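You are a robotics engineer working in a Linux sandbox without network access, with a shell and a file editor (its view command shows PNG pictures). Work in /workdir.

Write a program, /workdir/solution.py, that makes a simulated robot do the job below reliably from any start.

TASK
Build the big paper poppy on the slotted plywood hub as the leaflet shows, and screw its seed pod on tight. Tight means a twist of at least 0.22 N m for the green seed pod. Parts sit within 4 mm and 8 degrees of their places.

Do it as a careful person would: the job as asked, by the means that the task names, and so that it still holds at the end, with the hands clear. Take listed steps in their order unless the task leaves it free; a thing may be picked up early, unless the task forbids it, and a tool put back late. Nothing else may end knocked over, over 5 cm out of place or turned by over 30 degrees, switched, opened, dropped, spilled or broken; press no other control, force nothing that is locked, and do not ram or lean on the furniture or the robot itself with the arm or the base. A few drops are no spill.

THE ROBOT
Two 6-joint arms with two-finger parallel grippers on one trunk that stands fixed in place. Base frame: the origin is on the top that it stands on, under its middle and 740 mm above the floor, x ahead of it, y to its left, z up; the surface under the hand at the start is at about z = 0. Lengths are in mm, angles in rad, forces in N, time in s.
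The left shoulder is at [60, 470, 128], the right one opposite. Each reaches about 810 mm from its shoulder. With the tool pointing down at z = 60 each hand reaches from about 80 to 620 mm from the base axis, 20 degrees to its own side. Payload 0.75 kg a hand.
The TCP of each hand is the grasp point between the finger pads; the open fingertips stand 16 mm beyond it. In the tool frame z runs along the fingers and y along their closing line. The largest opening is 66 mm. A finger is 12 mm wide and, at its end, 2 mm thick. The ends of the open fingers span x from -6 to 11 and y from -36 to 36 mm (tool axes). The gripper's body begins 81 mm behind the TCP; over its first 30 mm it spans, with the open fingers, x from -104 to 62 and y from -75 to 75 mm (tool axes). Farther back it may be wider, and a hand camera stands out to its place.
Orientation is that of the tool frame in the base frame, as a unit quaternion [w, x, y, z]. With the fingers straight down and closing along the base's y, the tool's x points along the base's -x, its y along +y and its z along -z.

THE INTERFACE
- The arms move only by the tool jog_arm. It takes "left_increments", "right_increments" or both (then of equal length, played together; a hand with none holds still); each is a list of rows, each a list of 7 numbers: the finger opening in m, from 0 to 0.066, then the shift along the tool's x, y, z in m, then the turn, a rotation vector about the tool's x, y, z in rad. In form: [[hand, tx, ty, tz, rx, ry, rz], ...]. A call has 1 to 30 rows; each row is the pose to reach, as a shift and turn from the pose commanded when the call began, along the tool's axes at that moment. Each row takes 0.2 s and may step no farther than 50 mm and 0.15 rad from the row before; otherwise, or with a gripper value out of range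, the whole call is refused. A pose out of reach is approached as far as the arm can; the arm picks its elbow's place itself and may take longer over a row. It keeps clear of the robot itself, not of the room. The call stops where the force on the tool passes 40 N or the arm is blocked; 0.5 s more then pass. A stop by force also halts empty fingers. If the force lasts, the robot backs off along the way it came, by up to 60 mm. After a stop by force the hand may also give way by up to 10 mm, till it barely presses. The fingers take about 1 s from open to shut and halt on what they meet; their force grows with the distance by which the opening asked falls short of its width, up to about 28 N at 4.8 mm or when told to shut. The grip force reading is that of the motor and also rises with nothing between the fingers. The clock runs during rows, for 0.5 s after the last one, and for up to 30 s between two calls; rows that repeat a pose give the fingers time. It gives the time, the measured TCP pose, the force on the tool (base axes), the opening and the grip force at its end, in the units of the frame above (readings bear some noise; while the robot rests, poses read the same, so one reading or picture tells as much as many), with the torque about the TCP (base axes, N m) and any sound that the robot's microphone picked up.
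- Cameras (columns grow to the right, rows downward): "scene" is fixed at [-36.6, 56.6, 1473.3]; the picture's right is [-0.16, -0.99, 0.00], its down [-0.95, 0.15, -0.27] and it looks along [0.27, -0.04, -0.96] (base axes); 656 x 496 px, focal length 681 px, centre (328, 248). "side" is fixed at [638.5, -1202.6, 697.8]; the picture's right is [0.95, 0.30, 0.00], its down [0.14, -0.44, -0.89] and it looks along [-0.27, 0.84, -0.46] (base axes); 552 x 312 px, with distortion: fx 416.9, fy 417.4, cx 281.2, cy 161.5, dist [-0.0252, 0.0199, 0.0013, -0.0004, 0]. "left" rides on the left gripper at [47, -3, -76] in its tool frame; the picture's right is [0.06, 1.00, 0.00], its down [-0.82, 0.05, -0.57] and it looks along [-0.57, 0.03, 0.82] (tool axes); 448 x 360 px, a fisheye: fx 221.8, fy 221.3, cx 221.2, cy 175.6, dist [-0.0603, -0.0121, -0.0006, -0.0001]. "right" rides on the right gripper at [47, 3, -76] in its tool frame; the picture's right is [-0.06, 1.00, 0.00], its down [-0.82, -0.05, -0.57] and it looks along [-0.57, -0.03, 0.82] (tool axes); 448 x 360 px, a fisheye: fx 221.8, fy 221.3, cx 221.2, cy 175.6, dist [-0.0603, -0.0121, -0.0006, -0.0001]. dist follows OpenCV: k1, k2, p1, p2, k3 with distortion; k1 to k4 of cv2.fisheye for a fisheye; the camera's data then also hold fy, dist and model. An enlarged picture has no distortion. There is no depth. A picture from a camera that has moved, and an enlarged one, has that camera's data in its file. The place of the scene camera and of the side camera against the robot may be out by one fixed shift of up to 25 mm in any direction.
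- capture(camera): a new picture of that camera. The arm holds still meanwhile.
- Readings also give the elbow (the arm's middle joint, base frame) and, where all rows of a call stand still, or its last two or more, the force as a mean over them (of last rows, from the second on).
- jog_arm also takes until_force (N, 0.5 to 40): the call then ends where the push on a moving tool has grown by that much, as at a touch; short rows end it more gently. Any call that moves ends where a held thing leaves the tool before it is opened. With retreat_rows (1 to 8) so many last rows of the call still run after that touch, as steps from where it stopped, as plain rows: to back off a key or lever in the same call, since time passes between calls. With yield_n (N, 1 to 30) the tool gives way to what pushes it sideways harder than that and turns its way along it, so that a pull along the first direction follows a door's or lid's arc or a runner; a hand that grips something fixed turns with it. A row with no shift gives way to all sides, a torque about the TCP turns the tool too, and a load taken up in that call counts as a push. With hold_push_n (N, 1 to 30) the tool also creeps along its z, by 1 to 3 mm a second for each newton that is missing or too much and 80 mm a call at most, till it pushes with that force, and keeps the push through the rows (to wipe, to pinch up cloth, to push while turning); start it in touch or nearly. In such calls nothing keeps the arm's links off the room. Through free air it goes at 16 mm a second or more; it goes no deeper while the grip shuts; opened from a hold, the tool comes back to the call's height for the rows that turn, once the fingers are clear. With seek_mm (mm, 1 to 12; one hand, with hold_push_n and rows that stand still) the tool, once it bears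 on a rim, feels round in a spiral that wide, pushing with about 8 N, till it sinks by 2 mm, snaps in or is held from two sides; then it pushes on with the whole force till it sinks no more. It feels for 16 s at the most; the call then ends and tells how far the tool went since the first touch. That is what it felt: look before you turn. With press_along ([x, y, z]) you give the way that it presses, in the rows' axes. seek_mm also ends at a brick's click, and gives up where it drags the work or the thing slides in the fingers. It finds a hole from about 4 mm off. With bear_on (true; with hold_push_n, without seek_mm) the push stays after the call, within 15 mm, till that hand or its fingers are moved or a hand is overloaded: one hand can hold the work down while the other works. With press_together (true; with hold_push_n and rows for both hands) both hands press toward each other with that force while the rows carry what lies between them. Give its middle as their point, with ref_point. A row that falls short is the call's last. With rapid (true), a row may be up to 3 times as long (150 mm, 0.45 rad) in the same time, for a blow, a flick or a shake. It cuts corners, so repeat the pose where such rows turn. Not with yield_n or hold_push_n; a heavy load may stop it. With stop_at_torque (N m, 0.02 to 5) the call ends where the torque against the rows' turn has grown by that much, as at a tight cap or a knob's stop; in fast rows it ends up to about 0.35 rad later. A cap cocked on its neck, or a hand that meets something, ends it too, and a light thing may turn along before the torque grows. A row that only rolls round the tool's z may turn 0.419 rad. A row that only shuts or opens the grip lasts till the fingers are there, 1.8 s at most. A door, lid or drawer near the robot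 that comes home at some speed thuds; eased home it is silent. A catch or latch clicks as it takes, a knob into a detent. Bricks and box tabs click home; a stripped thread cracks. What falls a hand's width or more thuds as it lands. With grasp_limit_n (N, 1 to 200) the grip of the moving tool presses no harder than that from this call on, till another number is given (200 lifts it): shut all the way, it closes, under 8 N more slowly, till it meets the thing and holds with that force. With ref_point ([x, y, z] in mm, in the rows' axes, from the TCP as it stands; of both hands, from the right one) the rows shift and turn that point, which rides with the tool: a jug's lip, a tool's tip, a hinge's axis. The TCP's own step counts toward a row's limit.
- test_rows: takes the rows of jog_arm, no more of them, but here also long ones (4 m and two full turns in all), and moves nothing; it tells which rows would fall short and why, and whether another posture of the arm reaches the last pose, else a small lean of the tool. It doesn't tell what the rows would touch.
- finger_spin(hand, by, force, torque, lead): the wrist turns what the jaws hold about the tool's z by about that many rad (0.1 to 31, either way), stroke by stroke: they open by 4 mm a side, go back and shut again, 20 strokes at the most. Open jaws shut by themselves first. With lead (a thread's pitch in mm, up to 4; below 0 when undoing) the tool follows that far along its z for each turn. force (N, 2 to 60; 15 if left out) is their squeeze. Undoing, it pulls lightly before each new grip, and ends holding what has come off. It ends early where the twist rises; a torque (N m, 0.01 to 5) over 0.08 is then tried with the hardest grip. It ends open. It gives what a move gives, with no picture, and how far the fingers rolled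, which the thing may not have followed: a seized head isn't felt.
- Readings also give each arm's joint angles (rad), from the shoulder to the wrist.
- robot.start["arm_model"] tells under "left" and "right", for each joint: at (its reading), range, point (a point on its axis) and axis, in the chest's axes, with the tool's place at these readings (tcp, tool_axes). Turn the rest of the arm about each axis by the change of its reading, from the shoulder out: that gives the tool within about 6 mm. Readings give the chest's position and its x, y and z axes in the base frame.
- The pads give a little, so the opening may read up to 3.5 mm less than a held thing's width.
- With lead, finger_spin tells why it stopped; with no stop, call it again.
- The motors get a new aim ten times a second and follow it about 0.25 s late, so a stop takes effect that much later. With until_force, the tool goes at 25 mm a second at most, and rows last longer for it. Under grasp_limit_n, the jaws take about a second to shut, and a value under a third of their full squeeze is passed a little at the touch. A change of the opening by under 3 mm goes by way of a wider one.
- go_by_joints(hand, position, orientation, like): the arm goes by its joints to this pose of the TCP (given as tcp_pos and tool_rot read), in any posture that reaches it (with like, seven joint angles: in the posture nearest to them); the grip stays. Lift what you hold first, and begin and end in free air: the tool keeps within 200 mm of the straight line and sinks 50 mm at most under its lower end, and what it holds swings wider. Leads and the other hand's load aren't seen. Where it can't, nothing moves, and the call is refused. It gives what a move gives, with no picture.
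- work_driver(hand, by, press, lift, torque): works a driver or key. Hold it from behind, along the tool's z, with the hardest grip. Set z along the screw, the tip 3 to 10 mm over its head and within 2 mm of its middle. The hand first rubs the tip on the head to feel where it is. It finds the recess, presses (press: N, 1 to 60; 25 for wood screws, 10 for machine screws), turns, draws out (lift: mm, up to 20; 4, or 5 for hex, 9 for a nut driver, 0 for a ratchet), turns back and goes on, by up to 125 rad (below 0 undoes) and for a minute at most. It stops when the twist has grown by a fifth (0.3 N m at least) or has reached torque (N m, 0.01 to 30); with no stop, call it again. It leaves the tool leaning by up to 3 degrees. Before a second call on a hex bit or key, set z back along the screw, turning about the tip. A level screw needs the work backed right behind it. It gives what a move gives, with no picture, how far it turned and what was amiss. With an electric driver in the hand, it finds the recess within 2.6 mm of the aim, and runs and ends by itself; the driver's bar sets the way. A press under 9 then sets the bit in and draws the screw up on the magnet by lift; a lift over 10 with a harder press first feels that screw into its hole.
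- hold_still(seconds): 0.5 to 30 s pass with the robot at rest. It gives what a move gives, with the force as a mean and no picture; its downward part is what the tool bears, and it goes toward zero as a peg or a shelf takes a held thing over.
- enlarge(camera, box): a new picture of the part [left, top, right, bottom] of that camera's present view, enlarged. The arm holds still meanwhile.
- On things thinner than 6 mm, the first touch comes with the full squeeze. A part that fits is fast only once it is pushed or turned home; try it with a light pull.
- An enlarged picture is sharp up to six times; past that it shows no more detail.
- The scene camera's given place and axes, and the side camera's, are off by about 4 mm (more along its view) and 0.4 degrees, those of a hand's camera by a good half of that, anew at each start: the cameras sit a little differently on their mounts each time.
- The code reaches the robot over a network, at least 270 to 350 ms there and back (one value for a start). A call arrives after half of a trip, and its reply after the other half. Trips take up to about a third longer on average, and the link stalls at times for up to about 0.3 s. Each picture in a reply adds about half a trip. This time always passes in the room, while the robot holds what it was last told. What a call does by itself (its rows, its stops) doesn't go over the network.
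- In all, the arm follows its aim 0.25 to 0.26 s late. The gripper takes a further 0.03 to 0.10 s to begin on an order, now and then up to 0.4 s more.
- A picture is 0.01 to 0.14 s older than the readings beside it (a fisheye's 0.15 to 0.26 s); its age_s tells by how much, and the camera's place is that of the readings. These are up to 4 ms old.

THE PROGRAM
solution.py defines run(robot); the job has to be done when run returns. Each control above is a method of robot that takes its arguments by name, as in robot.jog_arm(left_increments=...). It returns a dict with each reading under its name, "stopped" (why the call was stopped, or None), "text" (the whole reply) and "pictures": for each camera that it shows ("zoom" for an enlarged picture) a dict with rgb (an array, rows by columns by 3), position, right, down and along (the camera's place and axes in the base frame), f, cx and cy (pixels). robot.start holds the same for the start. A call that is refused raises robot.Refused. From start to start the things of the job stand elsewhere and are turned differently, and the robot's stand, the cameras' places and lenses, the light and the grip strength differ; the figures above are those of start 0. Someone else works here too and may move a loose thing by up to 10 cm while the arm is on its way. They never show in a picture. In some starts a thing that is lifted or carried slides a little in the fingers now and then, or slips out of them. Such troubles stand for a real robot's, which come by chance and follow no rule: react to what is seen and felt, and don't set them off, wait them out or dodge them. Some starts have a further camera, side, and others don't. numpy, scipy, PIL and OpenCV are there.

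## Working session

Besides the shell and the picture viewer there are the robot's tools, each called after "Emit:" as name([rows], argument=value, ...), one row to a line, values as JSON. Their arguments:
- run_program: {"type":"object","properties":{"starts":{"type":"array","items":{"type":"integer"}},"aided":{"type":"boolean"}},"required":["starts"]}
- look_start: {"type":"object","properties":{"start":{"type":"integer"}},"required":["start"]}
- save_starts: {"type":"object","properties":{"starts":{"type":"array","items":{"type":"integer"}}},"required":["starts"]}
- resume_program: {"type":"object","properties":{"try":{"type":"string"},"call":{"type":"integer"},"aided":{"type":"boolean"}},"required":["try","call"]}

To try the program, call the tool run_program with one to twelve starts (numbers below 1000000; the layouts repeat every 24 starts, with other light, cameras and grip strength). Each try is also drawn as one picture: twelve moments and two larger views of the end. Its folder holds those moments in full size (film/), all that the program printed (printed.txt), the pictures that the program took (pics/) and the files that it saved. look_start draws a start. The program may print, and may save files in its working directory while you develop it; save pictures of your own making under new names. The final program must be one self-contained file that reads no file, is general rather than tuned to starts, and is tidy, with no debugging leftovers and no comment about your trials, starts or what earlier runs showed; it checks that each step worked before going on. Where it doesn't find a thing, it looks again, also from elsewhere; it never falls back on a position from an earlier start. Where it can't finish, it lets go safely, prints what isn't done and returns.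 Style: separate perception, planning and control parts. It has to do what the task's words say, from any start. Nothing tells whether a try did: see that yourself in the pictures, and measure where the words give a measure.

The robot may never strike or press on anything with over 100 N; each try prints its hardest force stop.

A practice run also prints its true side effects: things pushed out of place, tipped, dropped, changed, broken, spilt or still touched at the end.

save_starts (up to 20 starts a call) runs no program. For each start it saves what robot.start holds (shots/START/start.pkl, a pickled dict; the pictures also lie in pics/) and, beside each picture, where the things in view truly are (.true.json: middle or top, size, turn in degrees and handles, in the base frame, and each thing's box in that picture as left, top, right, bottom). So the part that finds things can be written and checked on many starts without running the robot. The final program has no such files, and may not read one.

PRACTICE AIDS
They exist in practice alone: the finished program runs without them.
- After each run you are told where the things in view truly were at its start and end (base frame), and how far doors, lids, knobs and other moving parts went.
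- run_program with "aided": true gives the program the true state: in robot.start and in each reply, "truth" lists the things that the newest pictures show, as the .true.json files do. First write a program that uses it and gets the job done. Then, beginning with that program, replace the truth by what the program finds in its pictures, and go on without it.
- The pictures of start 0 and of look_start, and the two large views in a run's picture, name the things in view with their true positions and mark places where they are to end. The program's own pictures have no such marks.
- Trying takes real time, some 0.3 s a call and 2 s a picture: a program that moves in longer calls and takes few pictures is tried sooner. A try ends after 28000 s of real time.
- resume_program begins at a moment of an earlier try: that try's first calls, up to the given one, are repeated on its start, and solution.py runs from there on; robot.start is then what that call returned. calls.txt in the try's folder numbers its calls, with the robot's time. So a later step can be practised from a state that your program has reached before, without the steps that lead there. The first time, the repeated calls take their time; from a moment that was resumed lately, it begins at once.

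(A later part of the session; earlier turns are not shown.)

```bash
cd /workdir/dev; cat src/10_base.py src/30_planning.py
```

```text
"""Build the paper poppy: four large petals, four small petals, the stamen ring, the seed pod.

The file has five parts: geometry, perception, planning, control and the job itself.
Lengths are in mm and angles in rad; a pose is a 4 x 4 matrix in the robot's base frame.
"""
import contextlib
import copy
import itertools
import re
from collections import Counter, namedtuple
from dataclasses import dataclass
from functools import lru_cache

import cv2
import numpy as np
from scipy.interpolate import CubicSpline
from scipy.optimize import least_squares
from scipy.spatial import cKDTree
from scipy.spatial.transform import Rotation

# ======================================================================================
# Geometry: poses, the parts' shapes and the arms' kinematics
# ======================================================================================

DEG = np.pi / 180
UP = np.array([0.0, 0.0, 1.0])
SIDES = ("left", "right")


def rot_x(angle):
    c, s = np.cos(angle), np.sin(angle)
    return np.array([[1, 0, 0], [0, c, -s], [0, s, c]])


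def rot_y(angle):
    c, s = np.cos(angle), np.sin(angle)
    return np.array([[c, 0, s], [0, 1, 0], [-s, 0, c]])


def rot_z(angle):
    c, s = np.cos(angle), np.sin(angle)
    return np.array([[c, -s, 0], [s, c, 0], [0, 0, 1]])


def turn_matrix(vector):
    return cv2.Rodrigues(np.asarray(vector, float))[0]


def turn_vector(matrix):
    return Rotation.from_matrix(matrix[:3, :3]).as_rotvec()


def frame(rotation=None, position=(0, 0, 0)):
    pose = np.eye(4)
    if rotation is not None:
        pose[:3, :3] = rotation
    pose[:3, 3] = position
    return pose


def shift(x=0.0, y=0.0, z=0.0):
    return frame(None, (x, y, z))


def inverse(pose):
    return frame(pose[:3, :3].T, -pose[:3, :3].T @ pose[:3, 3])


def carry(pose, points):
    """Points given in a pose's own axes, expressed in the axes that the pose is given in."""
    return np.asarray(points, float) @ pose[:3, :3].T + pose[:3, 3]


def nudge(step):
    """The pose for six small numbers: a rotation vector, then a shift."""
    return frame(turn_matrix(step[:3]), step[3:])


def difference(pose, other):
    """The nudge, in the axes of pose, that leads from pose to other."""
    between = inverse(pose) @ other
    return np.r_[turn_vector(between), between[:3, 3]]


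def distance(pose, other):
    return float(np.linalg.norm(pose[:3, 3] - other[:3, 3]))


def heading(pose):
    return float(np.arctan2(pose[1, 0], pose[0, 0]))


def tilt(pose):
    return float(np.arccos(np.clip(pose[2, 2], -1, 1)))


def wrap(angle, period=2 * np.pi):
    return (angle + period / 2) % period - period / 2


def unit(vectors):
    return vectors / np.maximum(np.linalg.norm(vectors, axis=-1, keepdims=True), 1e-9)


def circle(radius, height, count=24):
    angles = np.arange(count) * 2 * np.pi / count
    return np.c_[radius * np.cos(angles), radius * np.sin(angles), np.full(count, float(height))]


def drum(radius, low, high, count=24):
    return np.r_[circle(radius, low, count), circle(radius, high, count)]


def rectangle(half_x, half_y, height=0.0):
    return np.array([(half_x, half_y, height), (-half_x, half_y, height),
                     (-half_x, -half_y, height), (half_x, -half_y, height)])


def block(low, high, pitch=1e9):
    """A grid of points that fills a box, its corners included."""
    axes = [np.linspace(a, b, int((b - a) / pitch) + 2) if b > a else [a] for a, b in zip(low, high)]
    return np.stack(np.meshgrid(*axes, indexing="ij"), -1).reshape(-1, 3).astype(float)


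DOWN = rot_y(np.pi)  # the tool's axes with the fingers straight down

# The hub's frame lies in the middle of its underside, with x toward an outer slot.
HUB_RADIUS, HUB_TOP = 68.0, 20.0
BOSS_RADIUS, BOSS_TOP = 12.0, 38.0
STUD_RADIUS, STUD_TOP = 4.0, 60.0
SLOT_HALF, SLOT_FLOOR, SLOT_PITCH = np.array([6.3, 8.3]), 4.0, 3.7 * DEG
SLOTS = [frame(rot_z(k * np.pi / 4)) @ shift(x=28.0 if k % 2 else 52.0, z=SLOT_FLOOR) for k in range(8)]
SLOTS_FOR = {"large": (0, 2, 4, 6), "small": (1, 3, 5, 7)}

# A petal's frame lies in the middle of its peg's foot, with x toward the blade.
PEG_HALF, PEG_HEIGHT, PEG_BEVEL = np.array([6.0, 8.0]), 33.0, 0.7
PEG_CORNERS = block((*-PEG_HALF, 0), (*PEG_HALF, PEG_HEIGHT))

# The ring's and the pod's frames lie in the middle of their undersides.
RING_RADIUS, RING_PLATE = 29.0, 3.0
RING_CORE, RING_TOP, RING_HOLE = 17.3, 12.0, 4.6
POD_RADIUS, POD_TOP, POD_TRAVEL, THREAD_PITCH = 17.0, 30.0, 8.3, 1.25
POD_PROFILE = ((14.9, 0.0), (14.9, 10.8), (16.4, 13.0), (17.0, 19.0), (16.7, 25.0), (14.0, 28.2))

# A petal board's frame lies in the middle of its underside; it has a socket at each corner.
BOARD_HALVES, BOARD_TOP = ((111.0, 98.0), (94.0, 89.0)), 12.0
SOCKET_INSET, SOCKET_HALF, SOCKET_TOP, SOCKET_PITCH = 25.0, 14.0, 27.0, 5 * DEG

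# The leaflet's frame lies in the middle of its lower edge, with x toward its back.
LEAFLET_HALF, LEAFLET_HEIGHT, LEAFLET_LEAN = 210.0, 265.0, 27 * DEG
POLE_RADIUS, POLE_FOOT, ARM_FOOT = 22.0, 50.0, 112.0


class Blade:
    """A petal's paper blade, given by its side edge (root to corner) and half of its far rim."""

    def __init__(self, side, rim, rest_pitch):
        side, rim, mirror = np.array(side), np.array(rim), np.array([1, -1, 1])
        self.side = CubicSpline(np.linspace(0, 1, len(side)), side)
        across = np.r_[side[-1:], rim, rim[-2::-1] * mirror, side[-1:] * mirror]
        self.rim = CubicSpline(np.linspace(0, 1, len(across)), across)
        self.root, self.tip, self.rest_pitch = side[0] * (1, 0, 1), rim[-1], rest_pitch
        self.border = self.contour(0.0)
        self.coloured = self.contour(0.27)
        self.middle = self.coloured.mean(0)

    def contour(self, start):
        """The closed edge of the blade from a share of its length outward."""
        side = self.side(np.linspace(start, 1, 12))
        return np.r_[side, self.rim(np.linspace(0, 1, 12))[1:-1], side[::-1] * (1, -1, 1)]

    def spine(self, along):
        return self.root + np.multiply.outer(along, self.tip - self.root)

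    def surface(self):
        rows = []
        for along in np.linspace(0.04, 1, 14):
            edge, middle = self.side(along), self.spine(along)
            across = np.linspace(-1, 1, int(edge[1] / 4) + 2)
            rows.append(middle + np.c_[across ** 2, across, across ** 2] * (edge - middle))
        return np.concatenate(rows)

    def lying(self, yaw):
        """The pose of a petal that lies on the table with its peg at the origin."""
        return frame(rot_z(yaw) @ rot_y(self.rest_pitch), (0, 0, PEG_HALF[0] * np.sin(self.rest_pitch)))


BLADES = {
    "large": Blade([(6.0, 8.1, 19.0), (16.3, 16.9, 23.9), (25.2, 28.1, 27.7), (33.5, 39.5, 31.1),
                    (41.5, 50.6, 34.8), (49.7, 60.8, 38.7), (58.9, 68.9, 43.2), (68.7, 71.0, 48.7),
                    (77.8, 70.9, 55.6)],
                   [(95.1, 51.1, 50.7), (107.1, 27.5, 45.7), (110.7, 0.0, 45.1)], 22 * DEG),
    "small": Blade([(6.0, 8.3, 19.3), (13.8, 13.7, 27.7), (21.5, 21.8, 35.1), (28.6, 30.2, 41.9),
                    (35.1, 38.6, 49.3), (42.0, 45.9, 57.0), (48.9, 50.8, 65.9), (56.2, 51.7, 76.2),
                    (63.8, 52.0, 86.6)],
                   [(78.2, 36.8, 82.1), (86.2, 18.9, 78.6), (88.6, 0.0, 77.0)], 41 * DEG),
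}


def stands(kind, pose):
    """Whether this is a petal that stands with its peg in a socket or a slot."""
    return kind in BLADES and tilt(pose) < 9 * DEG and pose[2, 3] < SOCKET_TOP - 8


@dataclass(eq=False)
class Part:
    """A thing of the job: a "large" or "small" petal, the "ring", the "pod" or the "hub"."""
    kind: str
    pose: np.ndarray


@dataclass(eq=False)
class Board:
    pose: np.ndarray
    half: tuple

    def sockets(self):
        return carry(self.pose, rectangle(*np.subtract(self.half, SOCKET_INSET), BOARD_TOP))


# The assembly: the kind and pose of what belongs in each place on the hub, in the leaflet's order.
PLACES = {**{slot: (kind, SLOTS[slot]) for kind, slots in SLOTS_FOR.items() for slot in slots},
          "ring": ("ring", shift(z=BOSS_TOP)), "pod": ("pod", shift(z=BOSS_TOP + RING_TOP))}
# A petal goes in upright, and leans outward in its slot once it is let go.
RESTING = {place: (kind, pose @ frame(rot_y(SLOT_PITCH * (kind in BLADES)))) for place, (kind, pose) in PLACES.items()}

FINGER_TIP, PAD_X, WIDE_OPEN = 16.0, 3.0, 66.0
HAND_BOXES = np.array([((-24, -76, -100), (24, 76, -70)),      # the rail
                       ((20, -12, -96), (63, 12, -72)),        # the fisheye camera
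                       ((-45, -30, -230), (30, 30, -100)),     # the wrist
                       ((-114, -28, -142), (-45, 28, -94))],   # the camera behind the hand
                      float)


def finger_hull(opening, sign):
    """The corners of one finger, in the tool's axes."""
    sections = ((FINGER_TIP, -2.0, 8.4, 0.0, 2.0), (-42.0, -24.0, 24.0, 5.0, 29.0), (-72.0, -24.0, 24.0, 5.0, 29.0))
    return np.array([(x, sign * (opening / 2 + y), z) for z, x0, x1, y0, y1 in sections
                     for x in (x0, x1) for y in (y0, y1)])


class Kinematics:
    """One arm: waist, shoulder, elbow and a three-axis wrist. Angles are signed as on the right arm."""

    def __init__(self, model, chest):
        points = np.array(model["point"])
        self.shoulder = points[1] + chest
        self.upper = np.linalg.norm(points[3] - points[1])
        self.fore = np.linalg.norm(points[5] - points[3])
        self.hand = np.linalg.norm(np.array(model["tcp"]) - points[5])
        self.crank = np.arccos((points[3, 2] - points[1, 2]) / self.upper) - model["at"][1]
        self.low, self.high = np.delete(np.array(model["range"]), 2, 0).T
        self.high[2] = min(self.high[2], 2.87)  # folded farther, the hand meets the upper arm

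    def joints_at(self, angles):
        """The places of the shoulder, the elbow and the wrist."""
        outward = np.array([np.cos(angles[0]), np.sin(angles[0]), 0])
        first, second = angles[1] + self.crank, angles[1] + angles[2]
        elbow = self.shoulder + self.upper * (np.sin(first) * outward + np.cos(first) * UP)
        return self.shoulder, elbow, elbow + self.fore * (np.sin(second) * outward + np.cos(second) * UP)

    def forward(self, angles):
        axes = (rot_z(angles[0]) @ rot_y(angles[1] + angles[2]) @ rot_z(angles[3])
                @ rot_y(angles[4]) @ rot_z(angles[5]))
        return frame(axes, self.joints_at(angles)[2] + self.hand * axes[:, 2])

    def backward(self, pose):
        """The elbow-up angles for a pose; the arm is stretched out toward one that is too far."""
        wrist = pose[:3, 3] - self.hand * pose[:3, 2] - self.shoulder
        waist, out = np.arctan2(wrist[1], wrist[0]), np.hypot(wrist[0], wrist[1])
        cosine = (wrist @ wrist - self.upper ** 2 - self.fore ** 2) / (2 * self.upper * self.fore)
        bend = np.arccos(np.clip(cosine, -1, 1))
        first = np.arctan2(out, wrist[2]) - np.arctan2(self.fore * np.sin(bend), self.upper + self.fore * cosine)
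        rest = (rot_z(waist) @ rot_y(first + bend)).T @ pose[:3, :3]
        return np.array([waist, first - self.crank, bend + self.crank, np.arctan2(rest[1, 2], rest[0, 2]),
                         np.arccos(np.clip(rest[2, 2], -1, 1)), np.arctan2(rest[2, 1], -rest[2, 0])])

    def slack(self, angles):
        """How far the angles are from a joint's limit or a stretched elbow or wrist."""
        return min((angles - self.low).min(), (self.high - angles).min(), angles[2] - self.crank - 0.15, angles[4] - 0.4)

    def foot_room(self, angles, opening):
        """By about how many mm the fingers may near the arm's own foot before the robot holds them back."""
        if angles[2] < 1.9:
            return np.inf
        back, rooms = inverse(self.forward(angles)), []
        for height, along, radius in ((58, 3, 127), (22, -67, 166)):  # balls round the foot, for their tips and their roots
            x, y, z = carry(back, (*self.shoulder[:2], height))
            rooms.append(np.linalg.norm((x, max(abs(y) - opening / 2, 0), z - along)) - radius)
        return min(rooms)



# ======================================================================================
# Planning: grasps, free room, routes, the site of the flower and the next move
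# ======================================================================================

# A grasp is the tool's pose in a part's frame, with the fingers' opening before and on the part.
Grasp = namedtuple("Grasp", "cost tool opening width fits")
# A move takes a part to a goal pose: a place on the hub or, with place None, a spot on the table.
Move = namedtuple("Move", "cost side part grasp goal place")

HOVER = 40.0
PARKED = {"left": np.array([1.8, -0.42, 2.08, 0, 1.48, 0]), "right": np.array([-1.8, -0.42, 2.08, 0, 1.48, 0])}
WORKROOM = np.array([800.0, 865.0])  # how far ahead and to each side a hand may go; walls may stand beyond
HAND_CORNERS = np.concatenate([block(*box) for box in HAND_BOXES])


def pinch(height, lean, yaw=0.0):
    """The tool's pose with the pads centred at some height on a part's axis."""
    return frame(rot_z(yaw) @ rot_y(-lean) @ DOWN, (0, 0, height)) @ shift(-PAD_X, 0, -12)


def petal_grasps():
    """By the peg's head. With the blade away from the camera the peg's foot is in view, as fitting needs."""
    return ([Grasp(((lean - 12) / 25) ** 2, pinch(26, lean * DEG), 30, 15, True) for lean in range(-12, 61, 8)]
            + [Grasp(0.5 + ((lean - 20) / 30) ** 2, pinch(26, -lean * DEG, np.pi), 30, 15, False)
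               for lean in range(-4, 61, 16)])


def petal_pins(blade):
    """With the shut fingertips on the spine of a lying petal, to slide it along."""
    return [Grasp(along + lean / 40, frame(rot_y(lean * DEG - blade.rest_pitch) @ rot_z(yaw * DEG) @ DOWN, blade.spine(along))
                  @ shift(-PAD_X, 0, -FINGER_TIP), 0, 0, False)
            for along in (0.35, 0.55) for lean in (0, 15) for yaw in (0, 90, 180, 270)]


def round_grasps(height, opening, width, cost=0.0):
    return [Grasp(cost + (lean / 22) ** 2, pinch(height + abs(lean) / 12, lean * DEG, yaw * DEG), opening, width, True)
            for lean in (0, -10, 10, -20, 20, -30) for yaw in range(0, 360, 20)]


GRASPS = {kind: sorted(grasps, key=lambda grasp: grasp.cost) for kind, grasps in {
    "large": petal_grasps(), "small": petal_grasps(), "ring": round_grasps(7.5, WIDE_OPEN, 54),
    "pod": round_grasps(13, 50, 32), "hub": round_grasps(30, 40, 23) + round_grasps(48, 24, 7, 1.0)}.items()}

PINS = {kind: petal_pins(blade) for kind, blade in BLADES.items()}

CLOUDS = {**{kind: np.r_[blade.surface(), block((*-PEG_HALF, 0), (*PEG_HALF, PEG_HEIGHT), 7)] for kind, blade in BLADES.items()},
          "ring": np.r_[drum(RING_RADIUS + 1, 0, RING_TOP, 36), circle(15, RING_TOP, 12)],
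          "pod": np.r_[drum(POD_RADIUS, 0, POD_TOP), circle(POD_RADIUS, 15)]}
DISC_CLOUD = np.concatenate([circle(HUB_RADIUS, 0, 60)] + [circle(r, HUB_TOP, int(r)) for r in (68, 58, 48, 38, 28, 18)])
< truncated lines 343-507 >
...None)
        for farthest, height in itertools.product((900, 380, 240), (0, 100, 130, 170, 220, 280)):
            points = [start, self.raised(side, start, height, 900), self.raised(side, start, height, farthest),
                      self.raised(side, goal, height, farthest), self.raised(side, goal, height, 900), goal]
            least = tightest(points, best[0])
            if least > best[0]:
                best = (least, points)
            if least >= wanted:
                break
        return [second for first, second in zip(best[1], best[1][1:]) if np.abs(second - first).max() > 1e-3] or [goal]

    # ---- moves

    def picks(self, part, space, grasps=GRASPS):
        """Yields the (cost, side, grasp) triples by which a part can be taken."""
        sides = [side for side in SIDES if np.linalg.norm(part.pose[:3, 3] - self.rig.arms[side].shoulder) < 790]
        for grasp, side in itertools.product(grasps[part.kind], sides):
            strain = self.strain_at(side, space, part.pose @ grasp.tool, grasp)
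            if np.isfinite(strain):
                yield grasp.cost + strain + 0.4 * self.failures[side, id(grasp)], side, grasp

    def way_out(self, part):
        """The sideways shift with which a part is best begun to be lifted, to keep it off its neighbours."""
        others = [carry(other.pose, self.cloud(other)) for other in [self.world.hub] + self.world.loose if other is not part]
        space, points = Space(ROBOT_CLOUD, *others), carry(part.pose, self.cloud(part))
        return max([np.zeros(3)] + list(circle(9, 0, 8)) * (not stands(part.kind, part.pose)),
                   key=lambda aside: min(space.room_for(points + aside + height * UP, 9.0) for height in (3, 10, 20)))

    def picks_now(self, part):
        """All ways to take a part as things stand, the cheapest first."""
        own = flower_cloud(self.world.fitted, post=False) if part.kind == "hub" else CLOUDS[part.kind]
        beyond_grip = own[np.hypot(own[:, 0], own[:, 1]) > (16 if part.kind in (*BLADES, "hub") else 40)]
        return sorted(self.picks(part, self.space(part, extra=[carry(part.pose, beyond_grip)])), key=lambda entry: entry[0])

    def cheapest(self, part, picks, goals, space, limit=np.inf):
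        """The best move out of some picks and some (cost, pose, place) goals, if one costs less than limit."""
        best = None
        for pick_cost, side, grasp in picks:
            for goal_cost, goal, place in goals:
                cost = pick_cost + goal_cost
                if cost < limit - 0.05 and (grasp.fits or place is None):
                    cost += self.strain_at(side, space, goal @ grasp.tool, grasp)
                    if cost < limit:
                        best, limit = Move(cost, side, part, grasp, goal, place), cost
        return best

    def fitting_goals(self, kind, hub):
        turns = [np.eye(4)] if kind in BLADES else headings((0, 0, 0), 360, 30)
        return [(0.3 * self.failures[place], hub @ PLACES[place][1] @ turn, place)
                for place in self.world.open_places(kind) for turn in turns]

    def fitting(self, part, picks):
        """The best move that takes a part straight to a place where it covers no other."""
        goals = self.fitting_goals(part.kind, self.world.hub.pose)
        others = [carry(other.pose, CLOUDS[other.kind]) for other in self.world.loose if other is not part]
        if others and part.kind in BLADES:
            gaps = [plan_gap(carry(goal, CLOUDS[part.kind]), np.concatenate(others)) for _, goal, _ in goals]
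            goals = [(cost + 8 / gap, goal, place) for (cost, goal, place), gap in zip(goals, gaps) if gap > 6]
        return self.cheapest(part, picks, goals, self.space(part))

    def free_ground(self, points):
        """How far points are from anything that isn't bare table or a loose part."""
        depth = cv2.distanceTransform(self.world.ground.astype(np.uint8), cv2.DIST_L2, 3) * World.PITCH
        cells = np.rint((points[..., :2] - World.LOW) / World.PITCH).astype(int)
        inside = ((cells >= 0) & (cells < depth.shape[::-1])).all(-1)
        return np.where(inside, depth[cells[..., 1] * inside, cells[..., 0] * inside], 0)

    def flower_before(self, kind, site):
        """The cloud of the flower as it will stand when the last part of some kind has its turn."""
        return carry(site, flower_cloud(self.world.fitted if kind == "large" else self.world.fitted | set(range(8))))

    def spots(self, part):
        """(cost, pose) pairs at which a part can lie clear of everything and of the flower to be, the best first."""
        if part.kind in BLADES:
            turns = [BLADES[part.kind].lying(yaw) for yaw in np.arange(0, 360, 20) * DEG]
            turns = [shift(*-carry(turn, BLADES[part.kind].middle / 2)[:2]) @ turn for turn in turns]
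        else:
            turns = [np.eye(4)]
        grid = block((0, -640, 0), (560, 640, 0), 20)
        flower = carry(self.site, np.r_[flower_cloud(range(8)), flower_cloud(range(8)) * 1.06])
        taken = cKDTree(self.space(part, extra=[flower]).points[:, :2])
        grid = grid[(self.free_ground(grid) > 30) & (taken.query(grid[:, :2])[0] > 40)]
        found = []
        for turn in turns:
            points = grid[:, None] + carry(turn, CLOUDS[part.kind][::5])
            gaps = np.minimum(taken.query(points[..., :2], distance_upper_bound=45)[0], self.free_ground(points) + 5).min(1)
            found += [((45 - min(gap, 45)) / 30 + np.linalg.norm(spot - self.site[:3, 3]) / 1500, shift(*spot) @ turn)
                      for gap, spot in zip(gaps, grid) if gap > 17]
        return sorted(found, key=lambda entry: entry[0])

    def setting_aside(self, part, picks, must_help=False):
        """A move to a spot on the table; if may be, to one from which the part can be fitted straight away."""
        if not picks:
            return None
        now, then = self.space(part), self.space(part, self.world.hub, extra=[self.flower_before(part.kind, self.site)])
        at_site = self.space(part, self.world.hub)
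        fitters = [(cost, side, grasp) for side in SIDES for grasp in GRASPS[part.kind][:24] if grasp.fits
                   for cost in [min(self.strain_at(side, at_site, goal @ grasp.tool, grasp) + grasp.cost
                                    for _, goal, _ in self.fitting_goals(part.kind, self.site)[::1 if part.kind in BLADES else 3])]
                   if np.isfinite(cost)]
        fitters.sort(key=lambda entry: entry[0])
        best, limit = None, np.inf
        for cost, spot in self.spots(part):
            if cost + picks[0][0] > limit - 0.3:
                break
            near = [side for side in SIDES if np.linalg.norm(spot[:3, 3] - self.rig.arms[side].shoulder) < 720]
            onward = self.cheapest(part, [entry for entry in fitters if entry[1] in near], [(0, spot, None)], then, limit - cost)
            if onward or not must_help:
                goals = [(cost + (onward.cost if onward else 4), spot, None)]
                move = self.cheapest(part, [entry for entry in picks[:30] if entry[1] in near], goals, now, limit)
                best, limit = (move, move.cost) if move else (best, limit)
        return best

    def dragging(self, part):
        """A move that slides a lying petal out of a spot where it can't be gripped."""
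        if part.kind not in BLADES or stands(part.kind, part.pose) or self.picks_now(part):
            return None
        space, points = self.space(part), carry(part.pose, CLOUDS[part.kind])
        taken = cKDTree(space.points[:, :2])

        def overlap(step):
            return np.mean(taken.query((points + step)[:, :2])[0] < 7)

        goals = []
        for step in np.concatenate([circle(length, 0, 16) for length in (40, 65, 90)]):
            if max(overlap(step * share) for share in (0.3, 0.6, 1)) < overlap(0) + 0.1 and self.free_ground(points.mean(0) + step):
                goal = shift(*step) @ part.pose
                onward = min((entry[0] for entry in self.picks(Part(part.kind, goal), space)), default=np.inf)
                goals.append((onward + 20 * overlap(step) + np.linalg.norm(step) / 100, goal, None))
        return self.cheapest(part, list(self.picks(part, space, PINS)), goals, space)

    # ---- the flower's site

    def in_the_way(self, site):
        """The loose parts that a flower at some site would cover or shut in before their turn."""
        least, hardest = (6, 4.0) if site is self.world.hub.pose else (16, 2.0)

        def hindered(part):
            flower = self.flower_before(part.kind, site)
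            gap = plan_gap(carry(part.pose, CLOUDS[part.kind]), flower)
            if gap < least or gap >= 80:
                return gap < least
            space = self.space(part, self.world.hub, extra=[flower, flower + (0, 0, 8)])
            return not any(cost < hardest for cost, _, _ in self.picks(part, space))
        return list(filter(hindered, self.world.loose))

    def builders(self, site):
        """For each kind still to be fitted, the arms that could fit it anywhere on a hub at this site."""
        space = Space(fixture_cloud(self.world))
        able = {}
        for kind in {PLACES[place][0] for place in self.world.open_places()}:
            goals = self.fitting_goals(kind, site)
            grasp = GRASPS[kind][0]
            able[kind] = [side for side in SIDES
                          if (all if kind in BLADES else any)(np.isfinite(self.strain_at(side, space, goal @ grasp.tool, grasp))
                                                              for _, goal, _ in goals)]
        return able

    def choose_site(self):
        """Where to build: the fewest extra moves, with room and reach to spare. Gives the hub's move too."""
        world, hub = self.world, self.world.hub
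        ways = {part: self.picks_now(part) for part in world.loose}
        pickers = {part: {side for _, side, grasp in ways[part] if grasp.fits and grasp.cost < 1} for part in world.loose}
        shut_in = [part for part in world.loose if not ways[part] and any(self.picks(part, self.space(part, hub)))]
        fixtures = Space(fixture_cloud(world))
        uprights = Space(fixtures.points[fixtures.points[:, 2] > SOCKET_TOP + 2])
        whole, picks = flower_cloud(range(8))[::3], None

        def relays(able):
            return sum(1.6 for part in world.loose if not pickers[part] & set(able(part.kind)))

        candidates = [(-1.2 - 0.3 * len(world.fitted), hub.pose)]
        if self.site is not None and distance(self.site, hub.pose) > 25:
            candidates.append((-0.3, self.site))
        grid = block((140, -330, 0), (500, 330, 0), 19)
        grid = grid[(self.free_ground(grid) > HUB_RADIUS + 10) & (fixtures.tree.query(grid + 10 * UP)[0] > HUB_RADIUS + 15)]
        candidates += [(0.0, frame(rot_z(heading(hub.pose)), spot)) for spot in grid]
        estimates = []
        for cost, pose in candidates:
            spans = {side: np.linalg.norm((pose[:3, 3] - self.rig.arms[side].shoulder)[:2]) for side in SIDES}
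            within = [side for side in SIDES if 280 < spans[side] < 590]
            if within:
                cost += max(0, max(spans[side] for side in within) - 545) / 80
                near = sum(np.linalg.norm(carry(part.pose, CLOUDS[part.kind].mean(0))[:2] - pose[:2, 3]) < 165
                           for part in world.loose if part.kind != "large")
                estimates.append((cost + relays(lambda kind: within) + near, cost, pose))
        best = (np.inf, None, None)
        for estimate, base, pose in sorted(estimates, key=lambda entry: entry[0]):
            if estimate > best[0] - 0.1:
                break
            for turn in (0,) if pose is hub.pose or pose is self.site else (0, 15, -15, 30, -30, 45):
                site = pose @ frame(rot_z(turn * DEG))
                room = min(2.5 * fixtures.room_for(carry(site, whole)), uprights.room_for(carry(site, whole), 45.0))
                cost = base + abs(turn) / 300 + (45 - room) / 20
                if room < (6 if pose is hub.pose else 22) or cost + estimate - base - 1.5 > best[0]:
                    continue
                able = self.builders(site)
                cost += relays(able.get) if all(able.values()) else np.inf
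                if cost < best[0]:
                    cost += sum(12 if part in shut_in else 1 for part in self.in_the_way(site))
                if cost < best[0]:
                    picks = self.picks_now(hub) if picks is None and pose is not hub.pose else picks
                    move = None if pose is hub.pose else self.cheapest(hub, picks, [(0, site, None)], fixtures)
                    if move or pose is hub.pose:
                        best = (cost, site, move)
        return best[1:]

    def next_move(self):
        """The next thing to do, with the widest margins that leave a way on; None if there is none."""
        for self.daring in (0.0, 3.0, 7.0):
            move = self.best_move()
            if move:
                return move
        return None

    def best_move(self):
        world = self.world
        self.site, hub_move = self.choose_site()
        if self.site is None:
            return None
        by_nearness = sorted(world.loose, key=lambda part: distance(part.pose, self.site))
        due = [part for part in by_nearness if part in world.due()]
        blockers = self.in_the_way(self.site)
        attempts = itertools.chain(
            (self.setting_aside(part, self.picks_now(part)) for part in by_nearness if part in blockers and (hub_move or part not in due)),
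            [hub_move] if hub_move else (self.fitting(part, self.picks_now(part)) for part in sorted(due, key=lambda part: self.failures[part])),
            (self.setting_aside(part, self.picks_now(part), True) for part in due),
            map(self.dragging, due))
        return next(filter(None, attempts), None)

    @staticmethod
    def as_held(move, grip):
        """The one pick that stands for how a part has come to sit in the hand; grip is its pose in the tool's axes."""
        tool = inverse(grip)
        lowest_tip = carry(tool, finger_hull(move.grasp.width, 1)[:4])[:, 2].min()
        fits = move.grasp.fits and (move.part.kind not in BLADES or lowest_tip > HUB_TOP - SLOT_FLOOR + 0.5)
        return [(0.0, move.side, move.grasp._replace(tool=tool, fits=fits))]

    def onward(self, move, grip):
        """The move planned anew for a held part, or None if it can't be made."""
        if move.place is not None:
            return self.fitting(move.part, self.as_held(move, grip))
        return self.cheapest(move.part, self.as_held(move, grip), [(0, move.goal, None)], self.space(move.part))

    def giving_up(self, move, grip):
        """A move that puts a held part down on the table, for a fresh start."""
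        aside = move.part.kind != "hub" and self.setting_aside(move.part, self.as_held(move, grip))
        return aside or move._replace(place=None, goal=move.part.pose)
```

```bash
cd /workdir/dev; sed -n 50,222p src/30_planning.py
```

```text
          "pod": np.r_[drum(POD_RADIUS, 0, POD_TOP), circle(POD_RADIUS, 15)]}
DISC_CLOUD = np.concatenate([circle(HUB_RADIUS, 0, 60)] + [circle(r, HUB_TOP, int(r)) for r in (68, 58, 48, 38, 28, 18)])
POST_CLOUD = np.concatenate([circle(BOSS_RADIUS, z) for z in (26, 32, BOSS_TOP)] + [circle(STUD_RADIUS, z, 8) for z in (46, 53, STUD_TOP)])
ROBOT_CLOUD = np.concatenate(
    [circle(POLE_RADIUS, z, 12) for z in range(20, 560, 15)] + [drum(POLE_FOOT, 0, 20, 30)]
    + [circle(radius, z, int(radius / 2)) + (60, y, 0) for y in (470, -470)
       for radius, z in [(ARM_FOOT, 0), (ARM_FOOT, 15), (90, 15)] + [(62, z) for z in range(30, 180, 15)]])


def flower_cloud(fitted, post=True):
    parts = [carry(pose, CLOUDS[kind]) for kind, pose in map(RESTING.get, fitted)]
    return np.concatenate([DISC_CLOUD] + [POST_CLOUD] * post + parts)


def fixture_cloud(world):
    clouds = [ROBOT_CLOUD]
    for board in world.boards:
        clouds.append(carry(board.pose, block((*np.negative(board.half), BOARD_TOP), (*board.half, BOARD_TOP), 9)))
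        clouds += [socket + block((-SOCKET_HALF, -SOCKET_HALF, 7), (SOCKET_HALF, SOCKET_HALF, SOCKET_TOP - BOARD_TOP), 9) @ board.pose[:3, :3].T
                   for socket in board.sockets()]
    if world.leaflet is not None:
        face = block((0, -LEAFLET_HALF, 0), (0, LEAFLET_HALF, LEAFLET_HEIGHT), 12)
        clouds.append(carry(world.leaflet, face + np.outer(face[:, 2] * np.tan(LEAFLET_LEAN) - 5, (1, 0, 0))))
    return np.concatenate(clouds)


def plan_gap(points, others, most=80.0):
    """The gap between two clouds as seen from above."""
    return min(cKDTree(others[:, :2]).query(points[:, :2], distance_upper_bound=most)[0].min(), most)


@lru_cache(maxsize=None)
def hand_shape(width, opening):
    """The centres and half sizes of boxes round one side of the hand, and the margin that each needs."""
    levels = np.array([FINGER_TIP, 12, 8, 3, -3, -11, -20, -30, -42, -72])
    shares = np.minimum((FINGER_TIP - levels) / 58, 1)
    fingers = [((-2 - 22 * upper, width / 2 + 5 * lower, top), (8.4 + 15.6 * upper, opening / 2 + 2 + 27 * upper, bottom))
               for bottom, top, lower, upper in zip(levels, levels[1:], shares, shares[1:])]
    boxes = np.r_[fingers, HAND_BOXES]
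    return boxes.mean(1), (boxes[:, 1] - boxes[:, 0]) / 2, np.r_[1 + 3 * shares[1:], np.full(len(HAND_BOXES), 10.0)]


class Space:
    """Obstacles as points, besides the table and the walls."""

    def __init__(self, *clouds):
        self.points = np.concatenate(clouds)
        self.tree = cKDTree(self.points)

    def room_for(self, points, most=40.0):
        return min(self.tree.query(points, distance_upper_bound=most)[0].min(), most)

    def room(self, kinematics, angles, tool, width, opening, most=40.0):
        """How many mm the hand and the forearm have to spare."""
        _, elbow, wrist = kinematics.joints_at(angles)
        corners = carry(tool, HAND_CORNERS)
        room = min(self.room_for(np.linspace(elbow, wrist, 8), most + 45) - 45,
                   corners[:, 2].min() - 12, (WORKROOM - np.abs(corners[:, :2])).min())
        local = (self.points - tool[:3, 3]) @ tool[:3, :3]
        local[:, 1] = np.abs(local[:, 1])
        local = local[(local < np.add((63, 76, FINGER_TIP), most)).all(1) & (local[:, 0] > -124 - most)]
        if len(local):
            centres, halves, margins = hand_shape(round(width), round(opening))
            outside = np.maximum(np.abs(local[:, None] - centres) - halves, 0)
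            room = min(room, (np.sqrt(np.square(outside).sum(-1).min(0)) - margins).min())
        return room


class Planner:
    """Decides what to do next and how to get there, from what is known of the world."""

    def __init__(self, rig, world):
        self.rig, self.world = rig, world
        self.site = None
        self.failures = Counter()
        self.daring = 0.0  # how many mm of the margins round the hand may be given up

    # ---- room and reach

    def cloud(self, part):
        return flower_cloud(self.world.fitted) if part.kind == "hub" else CLOUDS[part.kind]

    def space(self, *absent, extra=()):
        parts = [part for part in [self.world.hub] + self.world.loose if part is not None and part not in absent]
        return Space(fixture_cloud(self.world), *(carry(part.pose, self.cloud(part)) for part in parts), *extra)

    def strain(self, side, space, tools, width=WIDE_OPEN, opening=WIDE_OPEN):
        """A cost for how hard pressed an arm is at some poses; infinite where it can't take them."""
        kinematics = self.rig.arms[side]
        postures = [self.rig.angles_for(side, tool) for tool in tools]
        slack = min(map(kinematics.slack, postures))
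        if slack < 0.04:
            return np.inf
        foot_room = min(kinematics.foot_room(angles, opening) for angles in postures)
        if foot_room < 12 - 2 * self.daring:
            return np.inf
        room = min(space.room(kinematics, angles, tool, width, opening, 8.0) for angles, tool in zip(postures, tools))
        if room < -self.daring:
            return np.inf
        return max(0.35 - slack, 0) * 2 + max(6 - room, 0) / 10 + max(30 - foot_room, 0) / 10

    def strain_at(self, side, space, tool, grasp):
        return self.strain(side, space, (tool, shift(z=HOVER / 2) @ tool, shift(z=HOVER) @ tool), grasp.width, grasp.opening)

    def viewpoint(self, side, point, reach, roll=0.0, lean=0.0):
        """Joint readings for a clear look at a point, as near as may be to a roll and an outward lean."""
        space, kinematics = self.space(), self.rig.arms[side]
        outward = point - kinematics.shoulder
        bearing = rot_z(np.arctan2(outward[1], outward[0]))
        choices = itertools.product(np.arange(-0.3, 1.2, 0.1), np.arange(-2.8, 2.9, 0.4), (0, 40, 100, 200))
        for leaning, rolled, farther in sorted(choices, key=lambda c: abs(c[0] - lean) + 0.3 * abs(c[1] - roll) + c[2] / 200):
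            tool = frame(bearing @ rot_y(-leaning) @ rot_z(-rolled) @ DOWN, point) @ shift(-10, 0, -reach - farther)
            angles = self.rig.angles_for(side, tool)
            if (kinematics.slack(angles) > 0.08 and kinematics.foot_room(angles, WIDE_OPEN) > 30
                    and space.room(kinematics, angles, tool, WIDE_OPEN, WIDE_OPEN) > 25):
                return angles
        return None

    def off_foot(self, side, tool, opening):
        """The readings for a pose, which is moved outward if it is too near to the arm's foot for that opening."""
        kinematics = self.rig.arms[side]
        outward = unit((tool[:3, 3] - kinematics.shoulder) * (1, 1, 0))
        for step in range(0, 60, 4):
            angles = self.rig.angles_for(side, shift(*step * outward) @ tool)
            if kinematics.foot_room(angles, opening) > 16:
                break
        return angles

    # ---- routes

    def raised(self, side, angles, height, farthest):
        """The posture with the tool lifted to some height and drawn in toward the shoulder."""
        kinematics, tool = self.rig.arms[side], self.rig.tool(side, angles)
        tool[2, 3] = max(tool[2, 3], height)
        outward = np.array([np.cos(angles[0]), np.sin(angles[0]), 0])
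        tool[:3, 3] -= outward * max((tool[:3, 3] - kinematics.shoulder) @ outward - farthest, 0)
        for _ in range(20):
            lifted = self.rig.angles_for(side, tool)
            if lifted[2] - kinematics.crank > 0.2:
                break
            tool[:3, 3] -= 8 * outward
        lifted[5] = angles[5] + wrap(lifted[5] - angles[5])
        return np.clip(lifted, kinematics.low + 0.03, kinematics.high - 0.03)

    def route(self, side, start, goal, width, opening, load=None, grip=None):
        """Joint readings to pass through; load is the part in the hand and grip its pose in the tool's axes."""
        space, kinematics = self.space(load), self.rig.arms[side]
        carried = None if load is None else carry(grip, self.cloud(load)[::3])

        def room(angles):
            tool = self.rig.tool(side, angles)
            spare = min(space.room(kinematics, angles, tool, width, opening, 25.0), tool[2, 3] - 30)
            if carried is None:
                return spare
            points = carry(tool, carried)
            return min(spare, space.room_for(points, 25.0), points[:, 2].min())

        def tightest(points, enough):
            least = np.inf
            for first, second in zip(points, points[1:]):
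                for angles in np.linspace(first, second, int((np.abs(second - first) * (30, 30, 25, 12, 12, 8)).max()) + 2):
                    least = min(least, room(angles))
                    if least < enough:
                        return least
            return least

        wanted, best = min(22, room(start) - 1.5, room(goal) - 1.5), (-np.inf, None)
        for farthest, height in itertools.product((900, 380, 240), (0, 100, 130, 170, 220, 280)):
            points = [start, self.raised(side, start, height, 900), self.raised(side, start, height, farthest),
                      self.raised(side, goal, height, farthest), self.raised(side, goal, height, 900), goal]
            least = tightest(points, best[0])
            if least > best[0]:
                best = (least, points)
```

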